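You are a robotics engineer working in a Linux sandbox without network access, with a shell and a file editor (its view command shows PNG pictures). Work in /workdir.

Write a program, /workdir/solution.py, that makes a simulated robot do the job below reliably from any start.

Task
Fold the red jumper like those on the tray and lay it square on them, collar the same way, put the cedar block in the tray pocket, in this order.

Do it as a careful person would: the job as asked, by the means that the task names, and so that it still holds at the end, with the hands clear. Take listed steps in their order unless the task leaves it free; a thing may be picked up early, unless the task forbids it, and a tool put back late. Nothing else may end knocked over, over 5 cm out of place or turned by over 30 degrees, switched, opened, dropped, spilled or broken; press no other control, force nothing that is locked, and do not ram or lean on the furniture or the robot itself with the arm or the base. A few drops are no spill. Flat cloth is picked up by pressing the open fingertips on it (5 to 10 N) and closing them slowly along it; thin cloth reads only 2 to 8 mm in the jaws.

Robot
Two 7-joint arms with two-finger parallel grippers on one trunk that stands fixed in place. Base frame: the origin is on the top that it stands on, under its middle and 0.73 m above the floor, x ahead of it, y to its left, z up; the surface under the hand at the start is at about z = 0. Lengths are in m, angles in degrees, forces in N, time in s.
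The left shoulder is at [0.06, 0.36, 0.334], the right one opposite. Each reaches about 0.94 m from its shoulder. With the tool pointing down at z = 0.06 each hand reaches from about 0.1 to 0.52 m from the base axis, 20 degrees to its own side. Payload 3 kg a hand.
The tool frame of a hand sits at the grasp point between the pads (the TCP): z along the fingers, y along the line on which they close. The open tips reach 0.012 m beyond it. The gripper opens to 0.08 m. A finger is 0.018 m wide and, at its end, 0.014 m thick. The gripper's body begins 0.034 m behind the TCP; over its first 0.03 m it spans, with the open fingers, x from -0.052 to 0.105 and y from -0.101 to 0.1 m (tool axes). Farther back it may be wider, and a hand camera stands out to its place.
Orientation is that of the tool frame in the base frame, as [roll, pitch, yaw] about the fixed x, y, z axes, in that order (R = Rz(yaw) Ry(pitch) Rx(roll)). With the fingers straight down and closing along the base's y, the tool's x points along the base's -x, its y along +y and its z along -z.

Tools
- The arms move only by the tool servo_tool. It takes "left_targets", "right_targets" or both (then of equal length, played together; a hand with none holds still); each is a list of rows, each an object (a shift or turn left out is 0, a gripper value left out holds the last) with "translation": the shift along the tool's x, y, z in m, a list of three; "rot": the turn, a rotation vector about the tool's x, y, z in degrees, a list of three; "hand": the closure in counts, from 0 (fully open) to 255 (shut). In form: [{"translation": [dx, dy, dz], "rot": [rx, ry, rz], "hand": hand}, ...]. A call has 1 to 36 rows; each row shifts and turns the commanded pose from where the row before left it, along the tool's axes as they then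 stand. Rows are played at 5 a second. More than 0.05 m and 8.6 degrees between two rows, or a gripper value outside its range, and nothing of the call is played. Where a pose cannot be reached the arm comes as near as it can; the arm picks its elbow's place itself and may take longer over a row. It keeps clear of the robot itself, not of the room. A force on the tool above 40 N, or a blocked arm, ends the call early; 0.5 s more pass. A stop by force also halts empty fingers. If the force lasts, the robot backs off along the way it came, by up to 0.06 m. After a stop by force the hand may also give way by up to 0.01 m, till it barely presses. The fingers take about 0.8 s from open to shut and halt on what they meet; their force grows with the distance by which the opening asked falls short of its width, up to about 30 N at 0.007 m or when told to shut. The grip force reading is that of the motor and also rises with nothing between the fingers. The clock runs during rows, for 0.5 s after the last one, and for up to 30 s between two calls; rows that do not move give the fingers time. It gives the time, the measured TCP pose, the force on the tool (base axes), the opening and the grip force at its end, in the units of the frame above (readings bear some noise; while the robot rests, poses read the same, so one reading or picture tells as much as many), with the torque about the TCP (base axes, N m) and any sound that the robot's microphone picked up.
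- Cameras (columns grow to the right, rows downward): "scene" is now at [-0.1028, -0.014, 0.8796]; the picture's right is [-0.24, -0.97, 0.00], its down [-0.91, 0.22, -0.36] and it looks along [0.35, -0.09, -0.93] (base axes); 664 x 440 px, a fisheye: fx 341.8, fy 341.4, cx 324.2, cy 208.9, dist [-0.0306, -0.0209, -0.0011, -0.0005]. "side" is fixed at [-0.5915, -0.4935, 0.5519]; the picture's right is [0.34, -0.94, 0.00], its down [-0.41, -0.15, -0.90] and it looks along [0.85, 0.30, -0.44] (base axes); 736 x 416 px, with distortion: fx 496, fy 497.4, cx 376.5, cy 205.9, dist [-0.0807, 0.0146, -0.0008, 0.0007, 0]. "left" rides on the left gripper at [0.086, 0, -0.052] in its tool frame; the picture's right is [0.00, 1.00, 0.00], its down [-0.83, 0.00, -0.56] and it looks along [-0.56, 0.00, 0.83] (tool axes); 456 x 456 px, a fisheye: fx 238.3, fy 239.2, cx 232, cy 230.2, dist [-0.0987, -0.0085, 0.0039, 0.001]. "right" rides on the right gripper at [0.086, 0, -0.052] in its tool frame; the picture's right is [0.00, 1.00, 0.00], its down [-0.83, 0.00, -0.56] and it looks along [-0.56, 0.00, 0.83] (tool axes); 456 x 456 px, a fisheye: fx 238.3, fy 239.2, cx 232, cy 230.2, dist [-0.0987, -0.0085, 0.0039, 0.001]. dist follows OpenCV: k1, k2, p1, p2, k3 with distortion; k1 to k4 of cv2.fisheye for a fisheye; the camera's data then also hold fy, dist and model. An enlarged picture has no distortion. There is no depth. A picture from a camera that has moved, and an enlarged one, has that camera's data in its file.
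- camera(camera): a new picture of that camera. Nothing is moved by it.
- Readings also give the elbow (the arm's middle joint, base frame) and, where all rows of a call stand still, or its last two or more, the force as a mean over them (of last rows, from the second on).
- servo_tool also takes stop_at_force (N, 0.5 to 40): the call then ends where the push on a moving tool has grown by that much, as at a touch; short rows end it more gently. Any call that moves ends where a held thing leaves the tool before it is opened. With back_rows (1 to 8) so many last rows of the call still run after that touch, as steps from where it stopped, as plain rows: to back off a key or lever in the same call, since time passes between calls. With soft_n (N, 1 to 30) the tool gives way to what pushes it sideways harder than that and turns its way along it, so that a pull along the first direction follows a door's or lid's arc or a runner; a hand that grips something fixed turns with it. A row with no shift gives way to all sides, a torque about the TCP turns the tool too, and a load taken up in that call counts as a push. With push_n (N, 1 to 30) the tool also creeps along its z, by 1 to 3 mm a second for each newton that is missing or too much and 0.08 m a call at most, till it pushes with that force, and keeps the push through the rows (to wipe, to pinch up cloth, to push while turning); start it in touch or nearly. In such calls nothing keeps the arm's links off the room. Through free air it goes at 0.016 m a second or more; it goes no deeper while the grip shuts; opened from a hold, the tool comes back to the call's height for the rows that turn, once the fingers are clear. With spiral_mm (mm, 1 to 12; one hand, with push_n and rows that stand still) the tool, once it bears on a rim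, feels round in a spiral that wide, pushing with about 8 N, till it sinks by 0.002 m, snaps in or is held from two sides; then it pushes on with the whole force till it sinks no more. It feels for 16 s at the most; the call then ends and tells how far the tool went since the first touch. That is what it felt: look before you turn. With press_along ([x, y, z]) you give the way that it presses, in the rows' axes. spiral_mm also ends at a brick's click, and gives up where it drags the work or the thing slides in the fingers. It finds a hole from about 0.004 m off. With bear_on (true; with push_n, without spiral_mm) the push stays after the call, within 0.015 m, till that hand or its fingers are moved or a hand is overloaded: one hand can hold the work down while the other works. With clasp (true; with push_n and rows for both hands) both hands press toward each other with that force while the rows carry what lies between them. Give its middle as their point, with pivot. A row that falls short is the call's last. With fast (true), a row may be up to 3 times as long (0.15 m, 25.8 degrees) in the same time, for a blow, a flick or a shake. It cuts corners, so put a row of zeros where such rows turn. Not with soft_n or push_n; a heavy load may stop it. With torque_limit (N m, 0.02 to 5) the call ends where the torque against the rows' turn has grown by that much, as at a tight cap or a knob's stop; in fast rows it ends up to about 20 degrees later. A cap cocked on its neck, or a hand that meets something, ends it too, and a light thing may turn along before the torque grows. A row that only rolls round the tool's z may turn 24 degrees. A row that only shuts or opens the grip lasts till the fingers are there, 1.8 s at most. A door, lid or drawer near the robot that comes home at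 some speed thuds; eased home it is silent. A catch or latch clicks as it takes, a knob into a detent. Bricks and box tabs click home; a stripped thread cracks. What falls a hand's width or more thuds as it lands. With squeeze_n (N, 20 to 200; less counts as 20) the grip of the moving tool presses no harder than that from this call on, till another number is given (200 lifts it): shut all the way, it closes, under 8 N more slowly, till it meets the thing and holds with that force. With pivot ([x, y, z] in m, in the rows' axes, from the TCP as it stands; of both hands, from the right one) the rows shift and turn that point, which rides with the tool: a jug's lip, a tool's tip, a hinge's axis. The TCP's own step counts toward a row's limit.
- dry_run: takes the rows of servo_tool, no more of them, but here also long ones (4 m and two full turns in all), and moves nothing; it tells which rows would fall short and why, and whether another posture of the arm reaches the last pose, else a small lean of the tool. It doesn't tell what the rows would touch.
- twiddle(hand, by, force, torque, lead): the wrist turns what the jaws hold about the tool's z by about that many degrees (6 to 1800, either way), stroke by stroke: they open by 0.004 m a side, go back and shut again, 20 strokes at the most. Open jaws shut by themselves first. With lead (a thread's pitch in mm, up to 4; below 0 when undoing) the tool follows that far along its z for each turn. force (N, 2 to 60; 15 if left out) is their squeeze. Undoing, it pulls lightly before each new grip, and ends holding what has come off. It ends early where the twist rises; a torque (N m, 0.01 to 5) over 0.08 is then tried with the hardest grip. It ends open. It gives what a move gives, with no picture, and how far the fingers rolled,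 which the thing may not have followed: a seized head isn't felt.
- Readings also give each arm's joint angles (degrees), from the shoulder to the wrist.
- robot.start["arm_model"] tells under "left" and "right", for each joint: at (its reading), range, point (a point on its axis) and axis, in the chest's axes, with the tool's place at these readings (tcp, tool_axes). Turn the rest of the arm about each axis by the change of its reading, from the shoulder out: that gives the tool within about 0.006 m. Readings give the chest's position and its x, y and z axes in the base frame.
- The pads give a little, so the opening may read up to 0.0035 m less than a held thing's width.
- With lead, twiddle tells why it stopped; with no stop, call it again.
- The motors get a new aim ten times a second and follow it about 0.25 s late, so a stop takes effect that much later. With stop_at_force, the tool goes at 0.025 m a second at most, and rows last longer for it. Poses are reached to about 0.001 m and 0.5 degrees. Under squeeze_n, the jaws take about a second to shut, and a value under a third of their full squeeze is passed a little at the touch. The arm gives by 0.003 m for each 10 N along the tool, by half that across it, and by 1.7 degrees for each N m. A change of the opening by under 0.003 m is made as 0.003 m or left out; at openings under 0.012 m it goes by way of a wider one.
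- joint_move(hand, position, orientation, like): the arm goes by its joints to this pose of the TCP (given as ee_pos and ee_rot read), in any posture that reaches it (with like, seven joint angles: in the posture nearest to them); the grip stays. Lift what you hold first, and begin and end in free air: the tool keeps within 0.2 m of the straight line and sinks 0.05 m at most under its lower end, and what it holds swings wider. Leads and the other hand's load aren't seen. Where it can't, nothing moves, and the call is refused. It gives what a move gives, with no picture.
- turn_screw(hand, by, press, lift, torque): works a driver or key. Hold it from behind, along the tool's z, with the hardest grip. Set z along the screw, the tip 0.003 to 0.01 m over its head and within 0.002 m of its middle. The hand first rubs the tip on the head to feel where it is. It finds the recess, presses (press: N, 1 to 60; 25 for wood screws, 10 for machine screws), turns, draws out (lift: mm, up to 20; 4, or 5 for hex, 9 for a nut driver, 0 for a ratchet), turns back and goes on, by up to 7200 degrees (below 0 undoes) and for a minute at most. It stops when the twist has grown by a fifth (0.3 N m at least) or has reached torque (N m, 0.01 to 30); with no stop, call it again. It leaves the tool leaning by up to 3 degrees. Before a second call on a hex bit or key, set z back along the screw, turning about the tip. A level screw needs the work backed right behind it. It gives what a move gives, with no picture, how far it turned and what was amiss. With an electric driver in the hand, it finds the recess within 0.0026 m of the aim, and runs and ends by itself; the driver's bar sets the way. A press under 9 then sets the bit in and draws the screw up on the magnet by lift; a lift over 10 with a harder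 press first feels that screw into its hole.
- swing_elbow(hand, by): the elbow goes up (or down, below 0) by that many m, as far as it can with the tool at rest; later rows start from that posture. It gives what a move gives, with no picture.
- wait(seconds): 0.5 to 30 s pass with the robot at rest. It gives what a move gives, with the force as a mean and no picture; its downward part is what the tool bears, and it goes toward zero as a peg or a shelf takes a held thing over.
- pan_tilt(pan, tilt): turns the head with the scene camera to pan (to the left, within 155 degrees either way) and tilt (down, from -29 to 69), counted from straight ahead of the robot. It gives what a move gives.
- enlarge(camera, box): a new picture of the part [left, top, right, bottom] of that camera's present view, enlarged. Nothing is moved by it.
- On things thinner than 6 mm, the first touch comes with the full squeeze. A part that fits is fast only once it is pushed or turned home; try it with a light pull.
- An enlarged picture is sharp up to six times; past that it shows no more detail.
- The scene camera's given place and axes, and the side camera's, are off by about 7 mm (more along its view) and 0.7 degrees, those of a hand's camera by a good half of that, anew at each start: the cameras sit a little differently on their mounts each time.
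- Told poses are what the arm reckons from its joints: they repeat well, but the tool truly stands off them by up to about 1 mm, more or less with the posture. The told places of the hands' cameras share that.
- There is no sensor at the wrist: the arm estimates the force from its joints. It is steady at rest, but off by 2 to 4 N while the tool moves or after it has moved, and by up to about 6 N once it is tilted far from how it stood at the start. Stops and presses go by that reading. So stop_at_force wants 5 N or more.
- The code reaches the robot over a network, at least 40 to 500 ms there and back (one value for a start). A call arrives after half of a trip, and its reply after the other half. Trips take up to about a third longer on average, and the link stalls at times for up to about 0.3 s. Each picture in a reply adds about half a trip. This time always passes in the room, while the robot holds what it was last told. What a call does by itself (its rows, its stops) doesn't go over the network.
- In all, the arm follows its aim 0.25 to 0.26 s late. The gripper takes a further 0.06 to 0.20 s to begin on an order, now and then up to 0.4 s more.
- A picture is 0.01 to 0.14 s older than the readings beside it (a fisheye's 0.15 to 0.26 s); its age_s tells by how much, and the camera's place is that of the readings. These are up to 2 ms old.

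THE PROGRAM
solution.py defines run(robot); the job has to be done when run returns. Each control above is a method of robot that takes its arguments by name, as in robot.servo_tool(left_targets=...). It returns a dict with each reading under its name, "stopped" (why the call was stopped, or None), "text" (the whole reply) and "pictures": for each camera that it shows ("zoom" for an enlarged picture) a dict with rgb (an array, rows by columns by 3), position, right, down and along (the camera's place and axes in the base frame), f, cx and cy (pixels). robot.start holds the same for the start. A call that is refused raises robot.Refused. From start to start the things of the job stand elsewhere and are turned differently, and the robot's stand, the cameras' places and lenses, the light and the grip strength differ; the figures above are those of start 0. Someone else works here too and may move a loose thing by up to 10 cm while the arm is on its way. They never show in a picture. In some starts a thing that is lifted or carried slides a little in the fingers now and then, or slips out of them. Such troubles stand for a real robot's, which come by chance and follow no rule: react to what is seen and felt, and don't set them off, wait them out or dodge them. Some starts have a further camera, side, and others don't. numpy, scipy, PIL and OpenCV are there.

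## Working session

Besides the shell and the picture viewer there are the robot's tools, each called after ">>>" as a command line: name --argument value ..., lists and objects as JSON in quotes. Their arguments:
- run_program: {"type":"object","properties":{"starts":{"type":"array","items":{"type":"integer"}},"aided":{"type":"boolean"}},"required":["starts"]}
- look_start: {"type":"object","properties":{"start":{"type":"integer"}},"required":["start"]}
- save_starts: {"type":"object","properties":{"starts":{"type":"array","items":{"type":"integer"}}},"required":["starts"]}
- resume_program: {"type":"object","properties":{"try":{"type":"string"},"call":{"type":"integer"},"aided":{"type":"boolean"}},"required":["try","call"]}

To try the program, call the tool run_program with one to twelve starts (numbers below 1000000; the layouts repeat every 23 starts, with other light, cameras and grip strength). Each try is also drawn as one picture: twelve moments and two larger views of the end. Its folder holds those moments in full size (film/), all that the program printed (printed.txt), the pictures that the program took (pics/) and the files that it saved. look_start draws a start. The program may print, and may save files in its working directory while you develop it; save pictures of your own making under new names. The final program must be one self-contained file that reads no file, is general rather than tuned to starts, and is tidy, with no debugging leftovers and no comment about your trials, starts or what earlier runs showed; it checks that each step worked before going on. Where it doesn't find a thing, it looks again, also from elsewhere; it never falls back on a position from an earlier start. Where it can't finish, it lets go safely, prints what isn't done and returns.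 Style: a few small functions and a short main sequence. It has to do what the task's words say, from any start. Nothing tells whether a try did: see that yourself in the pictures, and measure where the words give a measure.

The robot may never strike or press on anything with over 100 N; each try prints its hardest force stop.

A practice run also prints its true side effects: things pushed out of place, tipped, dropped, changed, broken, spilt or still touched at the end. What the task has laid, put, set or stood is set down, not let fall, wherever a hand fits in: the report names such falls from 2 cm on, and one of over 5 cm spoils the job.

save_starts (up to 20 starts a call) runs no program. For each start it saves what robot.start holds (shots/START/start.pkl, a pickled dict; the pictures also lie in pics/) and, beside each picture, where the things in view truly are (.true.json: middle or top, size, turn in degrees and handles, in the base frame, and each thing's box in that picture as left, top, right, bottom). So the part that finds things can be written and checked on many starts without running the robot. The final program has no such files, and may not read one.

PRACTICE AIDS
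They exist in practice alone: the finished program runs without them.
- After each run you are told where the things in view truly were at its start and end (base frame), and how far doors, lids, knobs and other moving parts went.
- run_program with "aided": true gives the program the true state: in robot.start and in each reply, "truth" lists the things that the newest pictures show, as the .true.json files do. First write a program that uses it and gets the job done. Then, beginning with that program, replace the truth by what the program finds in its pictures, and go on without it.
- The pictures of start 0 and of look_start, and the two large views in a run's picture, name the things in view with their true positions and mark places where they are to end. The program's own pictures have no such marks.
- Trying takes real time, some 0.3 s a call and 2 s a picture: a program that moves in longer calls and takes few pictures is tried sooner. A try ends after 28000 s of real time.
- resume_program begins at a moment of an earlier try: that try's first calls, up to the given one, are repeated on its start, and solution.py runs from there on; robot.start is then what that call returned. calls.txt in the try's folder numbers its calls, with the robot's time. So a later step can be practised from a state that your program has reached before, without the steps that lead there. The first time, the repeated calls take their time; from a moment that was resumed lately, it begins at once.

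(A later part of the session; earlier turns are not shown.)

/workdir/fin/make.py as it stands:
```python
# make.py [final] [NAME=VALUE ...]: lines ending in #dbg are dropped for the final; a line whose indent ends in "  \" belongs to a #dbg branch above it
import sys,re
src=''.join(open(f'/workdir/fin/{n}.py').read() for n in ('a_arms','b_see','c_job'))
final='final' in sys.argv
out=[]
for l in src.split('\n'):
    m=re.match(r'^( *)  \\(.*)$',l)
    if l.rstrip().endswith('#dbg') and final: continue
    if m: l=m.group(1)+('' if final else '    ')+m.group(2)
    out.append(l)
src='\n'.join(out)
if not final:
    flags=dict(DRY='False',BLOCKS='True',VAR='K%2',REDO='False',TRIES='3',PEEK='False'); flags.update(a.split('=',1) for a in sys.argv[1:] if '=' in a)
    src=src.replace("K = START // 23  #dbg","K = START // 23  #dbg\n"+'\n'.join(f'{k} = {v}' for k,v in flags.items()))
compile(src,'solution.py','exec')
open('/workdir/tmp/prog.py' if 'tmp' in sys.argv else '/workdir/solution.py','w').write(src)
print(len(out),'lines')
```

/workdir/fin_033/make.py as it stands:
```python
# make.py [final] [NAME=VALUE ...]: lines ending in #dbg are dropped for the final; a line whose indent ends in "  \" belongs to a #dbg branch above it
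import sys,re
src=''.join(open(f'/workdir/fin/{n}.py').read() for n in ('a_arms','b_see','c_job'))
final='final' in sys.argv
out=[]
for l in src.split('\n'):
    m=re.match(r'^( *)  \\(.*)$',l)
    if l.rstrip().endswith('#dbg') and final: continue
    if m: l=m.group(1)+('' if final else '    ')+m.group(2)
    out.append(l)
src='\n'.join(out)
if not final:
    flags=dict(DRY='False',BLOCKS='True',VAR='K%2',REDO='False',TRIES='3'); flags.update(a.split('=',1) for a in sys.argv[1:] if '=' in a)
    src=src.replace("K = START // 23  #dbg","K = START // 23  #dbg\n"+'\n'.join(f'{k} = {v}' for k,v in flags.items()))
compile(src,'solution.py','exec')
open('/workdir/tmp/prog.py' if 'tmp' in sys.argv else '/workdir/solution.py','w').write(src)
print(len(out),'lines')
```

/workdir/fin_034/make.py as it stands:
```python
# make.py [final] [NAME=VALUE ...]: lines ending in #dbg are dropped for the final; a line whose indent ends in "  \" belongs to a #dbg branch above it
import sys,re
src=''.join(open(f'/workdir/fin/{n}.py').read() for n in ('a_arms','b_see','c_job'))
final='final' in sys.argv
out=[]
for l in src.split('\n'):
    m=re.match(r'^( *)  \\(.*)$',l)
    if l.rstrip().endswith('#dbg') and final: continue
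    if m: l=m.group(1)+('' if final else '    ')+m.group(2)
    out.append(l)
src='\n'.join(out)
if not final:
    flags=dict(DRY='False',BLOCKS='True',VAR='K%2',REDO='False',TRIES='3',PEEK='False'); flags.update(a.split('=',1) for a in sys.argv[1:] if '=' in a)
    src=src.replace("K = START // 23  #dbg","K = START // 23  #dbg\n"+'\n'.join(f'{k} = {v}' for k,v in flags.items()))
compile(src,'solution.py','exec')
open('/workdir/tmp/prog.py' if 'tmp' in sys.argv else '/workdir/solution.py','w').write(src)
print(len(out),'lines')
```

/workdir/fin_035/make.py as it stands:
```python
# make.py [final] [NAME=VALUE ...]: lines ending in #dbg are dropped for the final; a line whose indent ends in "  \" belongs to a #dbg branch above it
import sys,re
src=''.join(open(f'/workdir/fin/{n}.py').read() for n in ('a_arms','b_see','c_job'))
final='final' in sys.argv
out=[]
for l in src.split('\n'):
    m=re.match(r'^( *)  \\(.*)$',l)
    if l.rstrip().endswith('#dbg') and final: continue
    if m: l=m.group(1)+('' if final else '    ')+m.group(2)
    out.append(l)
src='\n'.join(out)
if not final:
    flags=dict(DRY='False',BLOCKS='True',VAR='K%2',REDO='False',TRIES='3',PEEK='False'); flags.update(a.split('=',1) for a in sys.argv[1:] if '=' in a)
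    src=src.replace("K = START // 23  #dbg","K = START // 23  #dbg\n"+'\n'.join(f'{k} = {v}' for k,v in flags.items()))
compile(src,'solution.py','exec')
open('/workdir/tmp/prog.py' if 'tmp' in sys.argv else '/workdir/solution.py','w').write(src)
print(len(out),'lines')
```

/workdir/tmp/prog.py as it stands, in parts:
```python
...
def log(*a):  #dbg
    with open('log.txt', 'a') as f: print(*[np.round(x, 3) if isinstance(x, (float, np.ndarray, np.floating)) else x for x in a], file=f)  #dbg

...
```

View /workdir/tmp/m.png

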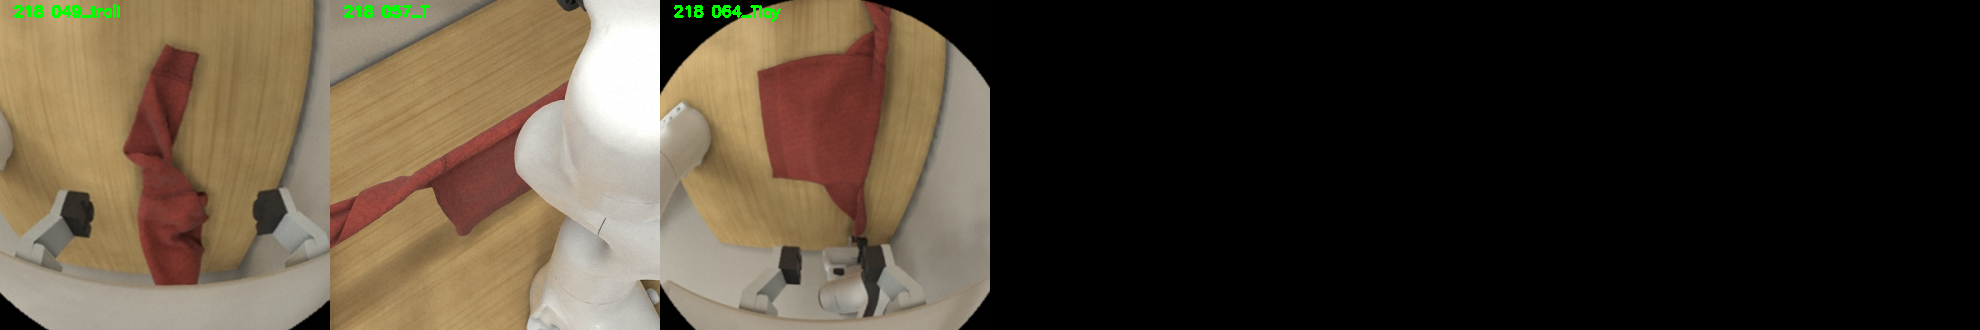

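```bash
cd /workdir; FULL=1 python3 dev/raw.py 035 trail,Tlay 400 4 218,227,229,217,225,228; python3 fin/make.py tmp; cp tmp/m.png tmp/m1.png; python3 dev/t11.py 034,035 | cut -c1-200
```

```text
12
1007 lines
034_start184 pile est err [-0.007 -0.002] 1.4 red centre [-0.006  0.006] size 0 yaw -20.0 neck [-0.013  0.099] 0.074 top 0.1 corners [[0.067, -0.077], [0.091, 0.085], [-0.089, 0.098], [-0.1, -0.067]]
034_start185 pile est err [-0.005 -0.001] 1.0 red centre [-0.01  -0.009] size 0 yaw 1.0 neck [-0.005  0.05 ] 0.07 top 0.101 corners [[0.075, -0.091], [0.094, 0.067], [-0.087, 0.077], [-0.113, -0.081]]
034_start186 pile est err [-0.001  0.   ] -2.1 red centre [-0.007 -0.003] size 0 yaw -8.0 neck [-0.004  0.042] 0.089 top 0.099 corners [[-0.108, -0.084], [0.085, -0.082], [0.088, 0.074], [-0.092, 0.07
034_start187 pile est err [ 0.003 -0.004] -1.7 red centre [-0.     0.004] size 0 yaw 6.0 neck [-0.011  0.091] 0.062 top 0.092 corners [[0.095, -0.064], [0.091, 0.09], [-0.076, 0.098], [-0.087, -0.078]
034_start188 pile est err [-0.001 -0.005] 1.5 red centre [-0.005 -0.007] size 0 yaw 3.0 neck [-0.008  0.08 ] 0.07 top 0.093 corners [[0.064, -0.091], [0.094, 0.071], [-0.085, 0.095], [-0.094, -0.078]]
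034_start189 pile est err [-0.008 -0.007] 1.6 red centre [-0.006 -0.008] size 0 yaw -2.0 neck [-0.003  0.071] 0.065 top 0.092 corners [[0.07, -0.092], [0.1, 0.071], [-0.089, 0.091], [-0.103, -0.07]]
034_start191 pile est err [ 0.001 -0.001] 1.8 red centre [-0.001 -0.004] size 0 yaw -1.0 neck [-0.013  0.083] 0.065 top 0.095 corners [[-0.083, -0.08], [0.071, -0.082], [0.081, 0.085], [-0.089, 0.086]
034_start193 pile est err [-0.013 -0.001] 1.0 red centre [-0.016 -0.009] size 0 yaw 1.0 neck [-0.026  0.075] 0.066 top 0.094 corners [[0.055, -0.088], [0.081, 0.072], [-0.087, 0.084], [-0.102, -0.083]
034_start197 pile est err [-0.004  0.004] 1.4 red centre [-0.005  0.003] size 0 yaw 8.0 neck [-0.005  0.085] 0.072 top 0.098 corners [[0.063, -0.085], [0.097, 0.075], [-0.096, 0.097], [-0.097, -0.061]
034_start200 pile est err [-0.007 -0.001] 0.8 red centre [-0.012 -0.004] size 0 yaw 13.0 neck [-0.007  0.081] 0.062 top 0.097 corners [[-0.113, -0.07], [0.058, -0.079], [0.087, 0.063], [-0.091, 0.104]
034_start201 pile est err [-0.005 -0.   ] -1.3 red centre [-0.013  0.011] size 0 yaw 1.0 neck [-0.001  0.093] 0.064 top 0.093 corners [[0.08, -0.049], [0.085, 0.086], [-0.105, 0.076], [-0.111, -0.061]
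035_start209 pile est err [0.003 0.001] -2.1 red centre [0.004 0.006] size 0 yaw -8.0 neck [0.002 0.08 ] 0.062 top 0.09 corners [[-0.087, -0.079], [0.08, -0.076], [0.098, 0.084], [-0.075, 0.092]]
035_start215 pile est err [-0.     0.007] 0.3 red centre [ 0.019 -0.009] size 0 yaw 1.0 neck [0.067 0.037] 0.09 top 0.1 corners [[-0.061, -0.111], [0.103, -0.066], [0.098, 0.086], [-0.07, 0.085]]
035_start217 pile est err [-0.003 -0.003] 0.4 red centre [-0.001 -0.003] size 0 yaw 27.0 neck [-0.001  0.082] 0.06 top 0.091 corners [[-0.101, -0.072], [0.072, -0.083], [0.11, 0.056], [-0.092, 0.078]]
035_start219 pile est err [-0.001  0.004] -0.1 red centre [0.006 0.003] size 0 yaw 4.0 neck [-0.004  0.092] 0.065 top 0.088 corners [[-0.079, -0.085], [0.098, -0.065], [0.099, 0.085], [-0.075, 0.091]]
035_start222 pile est err [0.001 0.001] -0.7 red centre [0.003 0.004] size 0 yaw -11.0 neck [0.01  0.099] 0.061 top 0.094 corners [[-0.091, -0.08], [0.094, -0.065], [0.099, 0.087], [-0.084, 0.078]]
035_start225 pile est err [-0.003  0.   ] 0.5 red centre [-0.002  0.001] size 0 yaw 22.0 neck [0.014 0.082] 0.061 top 0.099 corners [[-0.095, -0.063], [0.082, -0.073], [0.105, 0.061], [-0.079, 0.085]]
035_start226 pile est err [0.005 0.001] 1.3 red centre [-0.     0.006] size 0 yaw 2.0 neck [-0.003  0.096] 0.057 top 0.09 corners [[0.089, -0.077], [0.101, 0.07], [-0.086, 0.086], [-0.093, -0.074]]
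035_start229 pile est err [0.001 0.003] 1.3 red centre [0.004 0.001] size 0 yaw -1.0 neck [-0.02   0.087] 0.062 top 0.095 corners [[-0.062, -0.086], [0.092, -0.062], [0.089, 0.092], [-0.088, 0.072]]
{'name': 'red jumper', 'centre': array([ 0.202, -0.024,  0.071]), 'corners': array([[ 0.116, -0.091,  0.08 ],
       [ 0.137,  0.063,  0.073],
       [ 0.291,  0.063,  0.074],
       [ 0.275, -0.115,  0.082]]), 'top_z': 0.095, 'own_corners': array([[ 0.277,  0.031,  0.068],
       [ 0.269, -0.095,  0.069],
       [ 0.27 ,  0.033,  0.058],
       [ 0.236, -0.044,  0.066]]), 'lies_open': 0.22, 'neck': array([ 0.288, -0.046,  0.062])}
{'name': 'folded grey jumper', 'centre': array([ 0.201, -0.028,  0.044]), 'size': [0.184, 0.183, 0.026], 'yaw': np.float64(91.0), 'tilt': 0, 'foot_top_z': [0.032, 0.057]}
```

View /workdir/tmp/m1.png

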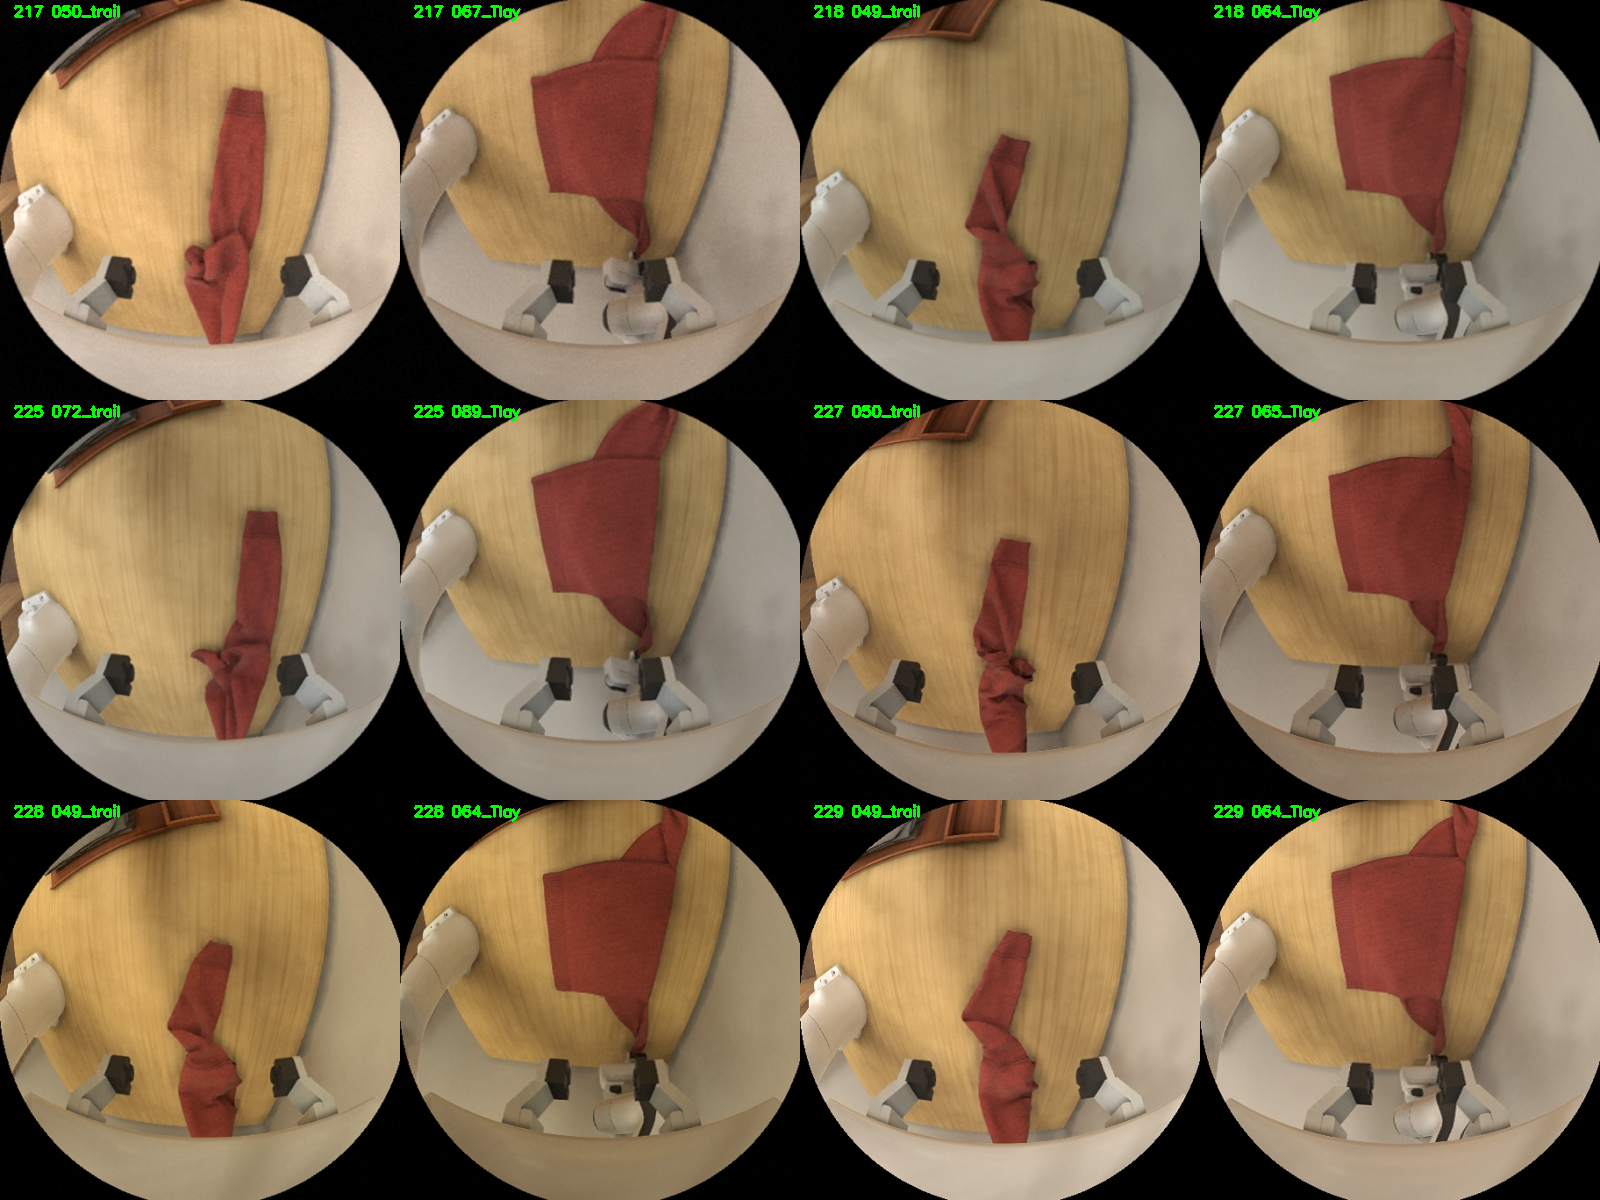

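```bash
cd /workdir; cat > dev/w3.py <<'EOF'
import sys,glob,re
B=(2,3,6,8,12,15,17,19)
for fam in 'AB':
  for run in sys.argv[1:]:
    for d in sorted(glob.glob(f'runs/{run}_start*')):
        s=int(d.split('start')[1])
        if (s%23 in B)!=(fam=='B'): continue
        try: L=[re.sub(r'\s+',' ',l) for l in open(d+'/log.txt').read().split('\n')]
        except: continue
        i=[k for k,l in enumerate(L) if l.startswith('end ')]
        if not i: continue
        i=i[0]; j=[k for k,l in enumerate(L) if l.startswith('hang yaw') and k>i]
        if not j: continue
        j=j[0]
        nears=[l for l in L[i:j] if l.startswith(' near')]
        after=[l for l in L[j:] if l.startswith(' near')]
        f=lambda l: re.sub(r" F \[.*?\]",'',l).replace(' near ','')
        print(fam,d[5:],s%23,L[i][4:60],'\n     pinch',f(nears[-2]),'\n     hang ',f(nears[-1]),'\n     trail',f(after[0]))
EOF
python3 dev/w3.py 034 035 | cut -c1-200 | head -75
```

```text
A 034_start184 0 [0.195 0.756] [0.214 0.786] -163.854 [0.121 0.622 0.22 0 
     pinch [0.214 0.786 0.016] [16. 0. 0.] w 0.0025 q [-53, 27, -12, 142, 26, 13, -73] elb [0.18 0.54 0.58]  
     hang  [0.44 0.235 0.779] [92. 10. -3.] w 0.0025 q [-21, -11, 29, 60, 8, 119, 105] elb [0.08 0.33 0.66]  
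     trail [0.441 0.725 0.419] [92. 0. 0.] w 0.0025 q [-38, -6, -5, 113, 0, 73, 49] elb [0.09 0.39 0.66] 
A 034_start185 1 [0.25 0.733] [0.266 0.738] 161.888 [0.114 0.642 0.275 0. 
     pinch [0.258 0.736 0.015] [162. 0. 0.] w 0.0052 q [-42, 25, -13, 147, 34, 10, 74] elb [0.2 0.51 0.59]  
     hang  [0.439 0.123 0.781] [-60. 14. -9.] w 0.0026 q [28, -7, 3, 60, 1, 110, -28] elb [0.1 0.34 0.66]  
     trail [0.441 0.611 0.42 ] [-60. 0. 0.] w 0.0026 q [12, -25, -39, 125, -16, 75, -80] elb [-0. 0.43 0.65] 
A 034_start188 4 [0.286 0.682] [0.286 0.678] -177.509 [0.158 0.55 0.297 0 
     pinch [0.286 0.68 0.014] [2. 0. 0.] w 0.0041 q [-53, 22, -1, 154, 1, 4, -53] elb [0.17 0.52 0.6 ]  
     hang  [0.438 0.159 0.78 ] [92. 13. -7.] w 0.0041 q [-49, -17, 52, 59, 22, 116, 107] elb [0.08 0.28 0.65]  
     trail [0.44 0.649 0.419] [92. 0. 0.] w 0.0041 q [-58, -16, 19, 122, 5, 73, 50] elb [0.08 0.34 0.66] 
A 034_start189 5 [0.212 0.734] [0.21 0.739] -173.898 [0.093 0.595 0.217 0 
     pinch [0.211 0.737 0.012] [6. 0. 0.] w 0.0026 q [-68, 23, 0, 152, 0, 6, -62] elb [0.13 0.54 0.59]  
     hang  [0.437 0.24 0.78 ] [92. 10. -3.] w 0.0026 q [-64, -22, 48, 59, 27, 123, 92] elb [0.09 0.27 0.65]  
     trail [0.44 0.729 0.419] [92. 0. 0.] w 0.0026 q [-72, -7, 27, 113, 4, 73, 45] elb [0.11 0.38 0.66] 
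A 034_start191 7 [0.206 0.752] [0.202 0.766] -166.854 [0.121 0.602 0.212  
     pinch [0.204 0.76 0.016] [13. 0. 0.] w 0.0044 q [-71, 24, 1, 148, -3, 8, -55] elb [0.12 0.55 0.59]  
     hang  [0.44 0.235 0.782] [92. 10. -4.] w 0.0044 q [-68, -22, 50, 58, 28, 124, 93] elb [0.09 0.27 0.65]  
     trail [0.44 0.722 0.419] [92. 0. 0.] w 0.0044 q [-73, -8, 28, 113, 4, 73, 45] elb [0.11 0.38 0.66] 
A 034_start193 9 [0.232 0.741] [0.231 0.747] -154.249 [0.169 0.578 0.24 0 
     pinch [0.232 0.745 0.014] [26. 0. 0.] w 0.0046 q [-65, 24, 0, 149, 1, 7, -41] elb [0.14 0.54 0.59]  
     hang  [0.444 0.2 0.778] [92. 12. -5.] w 0.0044 q [-54, -17, 51, 59, 22, 119, 102] elb [0.09 0.29 0.65]  
     trail [0.44 0.69 0.42] [92. 0. 0.] w 0.0044 q [-61, -11, 18, 118, 4, 73, 48] elb [0.09 0.36 0.66] 
A 034_start197 13 [0.142 0.695] [0.14 0.701] -173.67 [0.022 0.556 0.148 0. 
     pinch [0.142 0.698 0.012] [6. 0. 0.] w 0.0029 q [-75, 20, 0, 161, 7, -1, -75] elb [0.11 0.54 0.6 ]  
     hang  [0.438 0.25 0.78 ] [92. 10. -3.] w 0.0029 q [-67, -22, 48, 59, 27, 124, 90] elb [0.09 0.27 0.65]  
     trail [0.439 0.74 0.419] [92. 0. 0.] w 0.0029 q [-74, -5, 28, 111, 3, 74, 45] elb [0.11 0.39 0.66] 
A 034_start200 16 [0.118 0.731] [0.115 0.739] -159.399 [0.052 0.571 0.123  
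     pinch [0.116 0.736 0.014] [21. 0. 0.] w 0.0046 q [-80, 21, 0, 156, 4, 2, -64] elb [0.09 0.55 0.6 ]  
     hang  [0.443 0.256 0.781] [92. 10. -3.] w 0.0043 q [-69, -21, 50, 58, 28, 124, 90] elb [0.09 0.28 0.65]  
     trail [0.439 0.74 0.421] [92. 0. 0.] w 0.0043 q [-77, -6, 31, 111, 3, 73, 45] elb [0.11 0.39 0.65] 
A 035_start217 10 [0.217 0.641] [0.215 0.63 ] 153.393 [0.058 0.552 0.228 0 
     pinch [0.216 0.635 0.015] [153. -7. 2.] w 0.0044 q [-38, 18, -24, 165, -26, -1, 119] elb [0.18 0.49 0.61]  
     hang  [0.439 0.147 0.782] [-60. 13. -8.] w 0.0044 q [14, -8, 12, 60, 3, 112, -32] elb [0.09 0.33 0.66]  
     trail [0.443 0.635 0.421] [-60. 0. 0.] w 0.0044 q [-3, -19, -29, 123, -9, 74, -88] elb [0.02 0.4 0.66] 
A 035_start218 11 [0.208 0.707] [0.207 0.707] -158.702 [0.133 0.541 0.214  
     pinch [0.207 0.707 0.015] [21. 0. 0.] w 0.0032 q [-66, 20, 0, 157, 2, 3, -47] elb [0.14 0.53 0.6 ]  
     hang  [0.44 0.181 0.781] [92. 12. -6.] w 0.0031 q [-56, -20, 52, 59, 25, 118, 102] elb [0.08 0.28 0.65]  
     trail [0.439 0.671 0.419] [92. 0. 0.] w 0.0031 q [-63, -14, 22, 120, 5, 73, 48] elb [0.09 0.35 0.66] 
A 035_start221 14 [0.242 0.656] [0.246 0.65 ] 176.592 [0.107 0.531 0.252 0 
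     pinch [0.244 0.653 0.012] [-3. 0. 0.] w 0.0027 q [-57, 19, 0, 162, 4, -1, -64] elb [0.16 0.51 0.6 ]  
     hang  [0.437 0.249 0.779] [92. 10. -3.] w 0.0027 q [-52, -18, 44, 60, 20, 121, 95] elb [0.08 0.29 0.65]  
     trail [0.439 0.742 0.421] [92. 0. 0.] w 0.0027 q [-62, -5, 16, 110, 1, 74, 46] elb [0.1 0.4 0.65] 
A 035_start225 18 [0.192 0.742] [0.194 0.728] 179.846 [0.056 0.609 0.201 0 
     pinch [0.193 0.735 0.016] [180. 0. 0.] w 0.0027 q [-50, 23, -12, 151, 35, 8, 84] elb [0.17 0.52 0.59]  
     hang  [0.437 0.123 0.78 ] [-60. 14. -9.] w 0.0027 q [25, -8, 6, 61, 1, 109, -29] elb [0.09 0.34 0.66]  
     trail [0.441 0.616 0.42 ] [-60. 0. 0.] w 0.0027 q [10, -24, -38, 125, -15, 75, -82] elb [0. 0.42 0.65] 
A 035_start227 20 [0.266 0.65 ] [0.264 0.653] -176.396 [0.139 0.521 0.274  
     pinch [0.266 0.652 0.014] [4. 0. 0.] w 0.0042 q [-55, 20, 0, 160, -1, 0, -51] elb [0.17 0.51 0.6 ]  
     hang  [0.438 0.163 0.78 ] [92. 13. -7.] w 0.0041 q [-55, -20, 52, 60, 26, 117, 104] elb [0.08 0.27 0.65]  
     trail [0.441 0.651 0.42 ] [92. 0. 0.] w 0.0041 q [-62, -16, 22, 122, 6, 73, 49] elb [0.08 0.34 0.66] 
A 035_start228 21 [0.178 0.664] [0.166 0.669] -171.062 [0.048 0.535 0.183  
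     pinch [0.172 0.666 0.016] [9. 0. 0.] w 0.0045 q [-69, 18, 1, 165, 6, -3, -65] elb [0.12 0.52 0.61]  
     hang  [0.439 0.217 0.778] [92. 11. -4.] w 0.0045 q [-58, -21, 48, 61, 25, 120, 97] elb [0.08 0.28 0.65]  
     trail [0.439 0.707 0.421] [92. 0. 0.] w 0.0045 q [-66, -9, 22, 115, 4, 73, 47] elb [0.1 0.37 0.66] 
A 035_start229 22 [0.193 0.756] [0.183 0.761] -156.238 [0.138 0.581 0.192  
     pinch [0.188 0.758 0.016] [24. 0. 0.] w 0.0031 q [-72, 23, 0, 150, 0, 8, -48] elb [0.12 0.55 0.59]  
     hang  [0.436 0.198 0.782] [92. 11. -5.] w 0.0031 q [-64, -23, 50, 59, 30, 122, 97] elb [0.08 0.26 0.64]  
     trail [0.439 0.688 0.422] [92. 0. 0.] w 0.0031 q [-73, -12, 30, 117, 6, 74, 46] elb [0.1 0.35 0.66] 
B 034_start186 2 [0.211 0.75 ] [0.188 0.778] -15.209 [0.296 0.624 0.183 0 
     pinch [0.188 0.777 0.014] [-15. 0. 0.] w 0.0032 q [-88, 25, 10, 145, -25, 10, -69] elb [0.08 0.57 0.58]  
     hang  [0.363 0.184 0.779] [-120. 4. -2.] w 0.003 q [-54, -25, 44, 58, 28, 133, -112] elb [0.06 0.26 0.65]  
     trail [0.364 0.677 0.419] [-120. 0. 0.] w 0.003 q [-56, -22, 8, 129, 4, 73, -169] elb [0.05 0.32 0.66] 
B 034_start187 3 [0.22 0.749] [0.214 0.764] -14.944 [0.311 0.604 0.208 0. 
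     pinch [0.217 0.757 0.014] [-15. 0. 0.] w 0.0043 q [-70, 24, 1, 148, -4, 8, -80] elb [0.13 0.55 0.59]  
     hang  [0.369 0.182 0.783] [-120. 5. -3.] w 0.0043 q [-30, -17, 38, 58, 16, 128, -102] elb [0.06 0.3 0.66]  
     trail [0.372 0.669 0.419] [-120. 0. 0.] w 0.0043 q [-36, -22, -7, 128, -3, 73, -162] elb [0.02 0.34 0.66] 
B 034_start192 8 [0.172 0.661] [0.17 0.661] -5.846 [0.291 0.521 0.166 0.6 
     pinch [0.171 0.661 0.016] [-6. -0. -0.] w 0.0027 q [-70, 17, 0, 166, 2, -2, -77] elb [0.12 0.52 0.61]  
     hang  [0.352 0.117 0.778] [-120. 6. -5.] w 0.0026 q [-20, -15, 40, 59, 15, 124, -90] elb [0.06 0.3 0.66]  
     trail [0.352 0.611 0.42 ] [-120. 0. 0.] w 0.0026 q [-29, -32, -10, 136, -5, 76, -156] elb [-0.03 0.33 0.65] 
B 034_start201 17 [0.19 0.679] [0.178 0.671] -5.792 [0.309 0.534 0.177 0.6 
     pinch [0.184 0.674 0.013] [-6. 0. 0.] w 0.0034 q [-68, 19, 0, 163, 4, -2, -77] elb [0.13 0.53 0.61]  
     hang  [0.372 0.168 0.781] [-120. 6. -4.] w 0.0034 q [-17, -14, 32, 60, 12, 125, -97] elb [0.06 0.32 0.66]  
```

```bash
cd /workdir; python3 - <<'EOF'
import pickle,glob
s=pickle.load(open(glob.glob('shots/*/start.pkl')[0],'rb'))
print(s['arm_model']['left']['range'], s['arm_model']['right']['range'])
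EOF
python3 dev/w2.py 028 029 030 031 032 033 | grep -A4 "^A" | cut -c1-210 | grep -v "^--" | grep -v "=>" | head -120
```

```text
[[-164.0, 164.0], [-99.0, 99.0], [-164.0, 164.0], [6.0, 174.0], [-164.0, 164.0], [-33.0, 179.0], [-209.0, 119.0]] [[-164.0, 164.0], [-99.0, 99.0], [-164.0, 164.0], [6.0, 174.0], [-164.0, 164.0], [-33.0, 179.0], [-209.0, 119.0]]
A 028_start0 0 
      hang yaw -85.0 neck off 120.106 length 0.76 held 1  cuff  0.035 95.921 
      hang yaw 92.0 neck off -86.091 length 0.759 held 1  cuff  0.01 105.037 taut 0.378 |  [0.544 0.397] turn 5.032 lengths [0.224 0.215] hem 0.255 creases 0.032 neck [-0.02 0.133] 
A 028_start16 16 
      hang yaw -85.0 neck off 172.707 length 0.766 held 1  cuff  0.039 107.908 
      hang yaw 92.0 neck off -30.421 length 0.767 held 1  cuff  -0.052 89.179 taut 0.379 |  [0.494 0.392] turn 2.035 lengths [0.203 0.202] hem 0.252 creases 0.025 neck [-0.001 0.15 ] 
A 028_start24 1 
      hang yaw 92.0 neck off 161.21 length 0.75 held 1  cuff  0.08 104.786 taut 0.379 |  [0.549 0.433] turn 7.946 lengths [0.181 0.187] hem 0.257 creases 0.086 neck [0.005 0.123] 
      hang yaw -85.0 neck off 8.761 length 0.757 held 1  cuff  -0.064 79.014 taut 0.379 |  [0.52 0.389] turn 0.0 lengths [0.208 0.206] hem 0.25 creases 0.033 neck [0. 0.154] 
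      hang yaw 92.0 neck off 138.097 length 0.765 held 1  cuff  -0.019 102.43 taut 0.379 |  [0.557 0.413] turn 3.429 lengths [0.21 0.206] hem 0.259 creases 0.03 neck [0.004 0.153] 
      hang yaw -45.0 neck off 25.325 length 0.764 held 1  cuff  -0.018 84.96 taut 0.38 |  [0.561 0.387] turn 3.807 lengths [0.209 0.206] hem 0.257 creases 0.03 neck [0.001 0.153] 
A 028_start41 18 
      hang yaw 92.0 neck off 149.374 length 0.759 held 1  cuff  0.051 90.657 taut 0.38 |  [0.56 0.398] turn 2.423 lengths [0.219 0.214] hem 0.255 creases 0.038 neck [-0.022 -0.003] 
      hang yaw -85.0 neck off 83.167 length 0.763 held 1  cuff  -0.055 90.781 taut 0.38 |  [0.501 0.385] turn 0.968 lengths [0.206 0.202] hem 0.252 creases 0.027 neck [0.002 0.143] 
A 028_start51 5 
      hang yaw -85.0 neck off 144.215 length 0.756 held 1  cuff  0.06 101.547 
      hang yaw 92.0 neck off -15.267 length 0.759 held 1  cuff  -0.034 92.294 taut 0.379 |  [0.562 0.385] turn 4.817 lengths [0.226 0.217] hem 0.254 creases 0.034 neck [-0.013 0.135] 
A 028_start60 14 
      hang yaw -85.0 neck off 136.074 length 0.757 held 1  cuff  0.066 94.014 
      hang yaw 92.0 neck off -42.855 length 0.756 held 1  cuff  -0.034 93.671 taut 0.378 |  [0.534 0.382] turn 4.301 lengths [0.212 0.203] hem 0.249 creases 0.031 neck [-0.003 0.144] 
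A 028_start79 10 
      hang yaw -85.0 neck off 40.66 length 0.758 held 1  cuff  -0.052 99.18 taut 0.378 |  [0.507 0.373] turn 0.954 lengths [0.208 0.206] hem 0.256 creases 0.031 neck [0.003 0.143] 
A 029_start0 0 
      hang yaw 92.0 neck off -43.512 length 0.757 held 1  cuff  0.001 107.491 taut 0.378 |  [0.509 0.396] turn 2.322 lengths [0.213 0.21 ] hem 0.254 creases 0.028 neck [-0.011 0.14 ] 
A 029_start101 9 
      hang yaw 92.0 neck off -27.953 length 0.759 held 1  cuff  -0.014 102.875 taut 0.378 |  [0.497 0.392] turn 2.659 lengths [0.216 0.209] hem 0.255 creases 0.024 neck [-0.003 0.138] 
A 029_start129 14 
      hang yaw 92.0 neck off -13.235 length 0.752 held 1  cuff  -0.008 106.339 taut 0.378 |  [0.488 0.386] turn 1.97 lengths [0.212 0.21 ] hem 0.256 creases 0.029 neck [-0.005 0.143] 
A 029_start24 1 
      hang yaw -60.0 neck off 26.972 length 0.752 held 1  cuff  -0.086 94.268 taut 0.38 |  [0.505 0.387] turn -0.956 lengths [0.21 0.208] hem 0.256 creases 0.024 neck [0.007 0.147] 
A 029_start51 5 
      hang yaw 92.0 neck off -59.358 length 0.755 held 1  cuff  -0.043 94.313 taut 0.379 |  [0.498 0.39 ] turn 0.0 lengths [0.21 0.206] hem 0.256 creases 0.03 neck [-0.004 0.144] 
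A 029_start76 7 
      hang yaw 92.0 neck off -39.445 length 0.754 held 1  cuff  0.015 98.554 taut 0.378 |  [0.498 0.401] turn 2.186 lengths [0.213 0.208] hem 0.255 creases 0.027 neck [-0.014 0.138] 
A 029_start87 18 
      hang yaw 92.0 neck off -30.535 length 0.748 held 1  cuff  0.001 97.706 taut 0.379 |  [0.472 0.382] turn 2.563 lengths [0.219 0.212] hem 0.258 creases 0.023 neck [-0.004 0.134] 
A 032_start20 20 
      hang yaw 92.0 neck off 16.774 length 0.751 held 1  cuff  -0.012 99.956 taut 0.379 |  [0.511 0.39 ] turn 1.208 lengths [0.215 0.214] hem 0.261 creases 0.025 neck [-0.01 0.141] 
A 032_start23 0 
      hang yaw 92.0 neck off -23.78 length 0.76 held 1  cuff  -0.012 103.971 taut 0.379 |  [0.486 0.385] turn 4.305 lengths [0.217 0.21 ] hem 0.257 creases 0.026 neck [-0.01 0.137] 
A 032_start33 10 
      hang yaw -60.0 neck off 62.633 length 0.765 held 1  cuff  -0.078 93.462 taut 0.378 |  [0.473 0.378] turn 0.968 lengths [0.206 0.202] hem 0.255 creases 0.028 neck [0.003 0.145] 
A 032_start39 16 
      hang yaw 92.0 neck off -14.583 length 0.75 held 1  cuff  -0.003 108.181 taut 0.379 |  [0.47 0.405] turn 2.668 lengths [0.211 0.209] hem 0.252 creases 0.036 neck [-0.013 0.133] 
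A 032_start67 21 
      hang yaw 92.0 neck off -12.443 length 0.748 held 1  cuff  0.009 88.471 taut 0.379 |  [0.519 0.381] turn 2.572 lengths [0.212 0.209] hem 0.252 creases 0.034 neck [-0.002 0.143] 
A 032_start73 4 
      hang yaw 92.0 neck off 20.396 length 0.744 held 1  cuff  -0.016 100.311 taut 0.378 |  [0.493 0.389] turn 3.045 lengths [0.214 0.21 ] hem 0.255 creases 0.024 neck [-0.006 0.136] 
A 032_start82 13 
      hang yaw 92.0 neck off -27.754 length 0.759 held 1  cuff  -0.001 104.552 taut 0.379 |  [0.485 0.382] turn 3.618 lengths [0.218 0.214] hem 0.258 creases 0.025 neck [-0.007 0.136] 
A 033_start142 4 
      hang yaw 92.0 neck off 8.655 length 0.754 held 1  cuff  -0.014 104.164 taut 0.378 |  [0.487 0.387] turn 3.621 lengths [0.214 0.21 ] hem 0.255 neck [-0.01 0.137] 0.002 cuff 1 
A 033_start158 20 
      hang yaw 92.0 neck off 13.744 length 0.756 held 1  cuff  -0.038 92.169 taut 0.379 |  [0.472 0.38 ] turn 1.875 lengths [0.21 0.208] hem 0.257 neck [0.003 0.143] 0.002 cuff 1 
A 033_start168 7 
A 033_start174 13 
      hang yaw 92.0 neck off -38.495 length 0.753 held 1  cuff  0.012 94.165 taut 0.38
B 028_start2 2 
      hang yaw -103.0 neck off 35.872 length 0.76 held 1  cuff  -0.04 89.558 taut 0.378 |  [0.256 0.301] turn -1.876 lengths [0.2 0.2] hem 0.247 creases 0.025 neck [-0.002 0.139] 
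```

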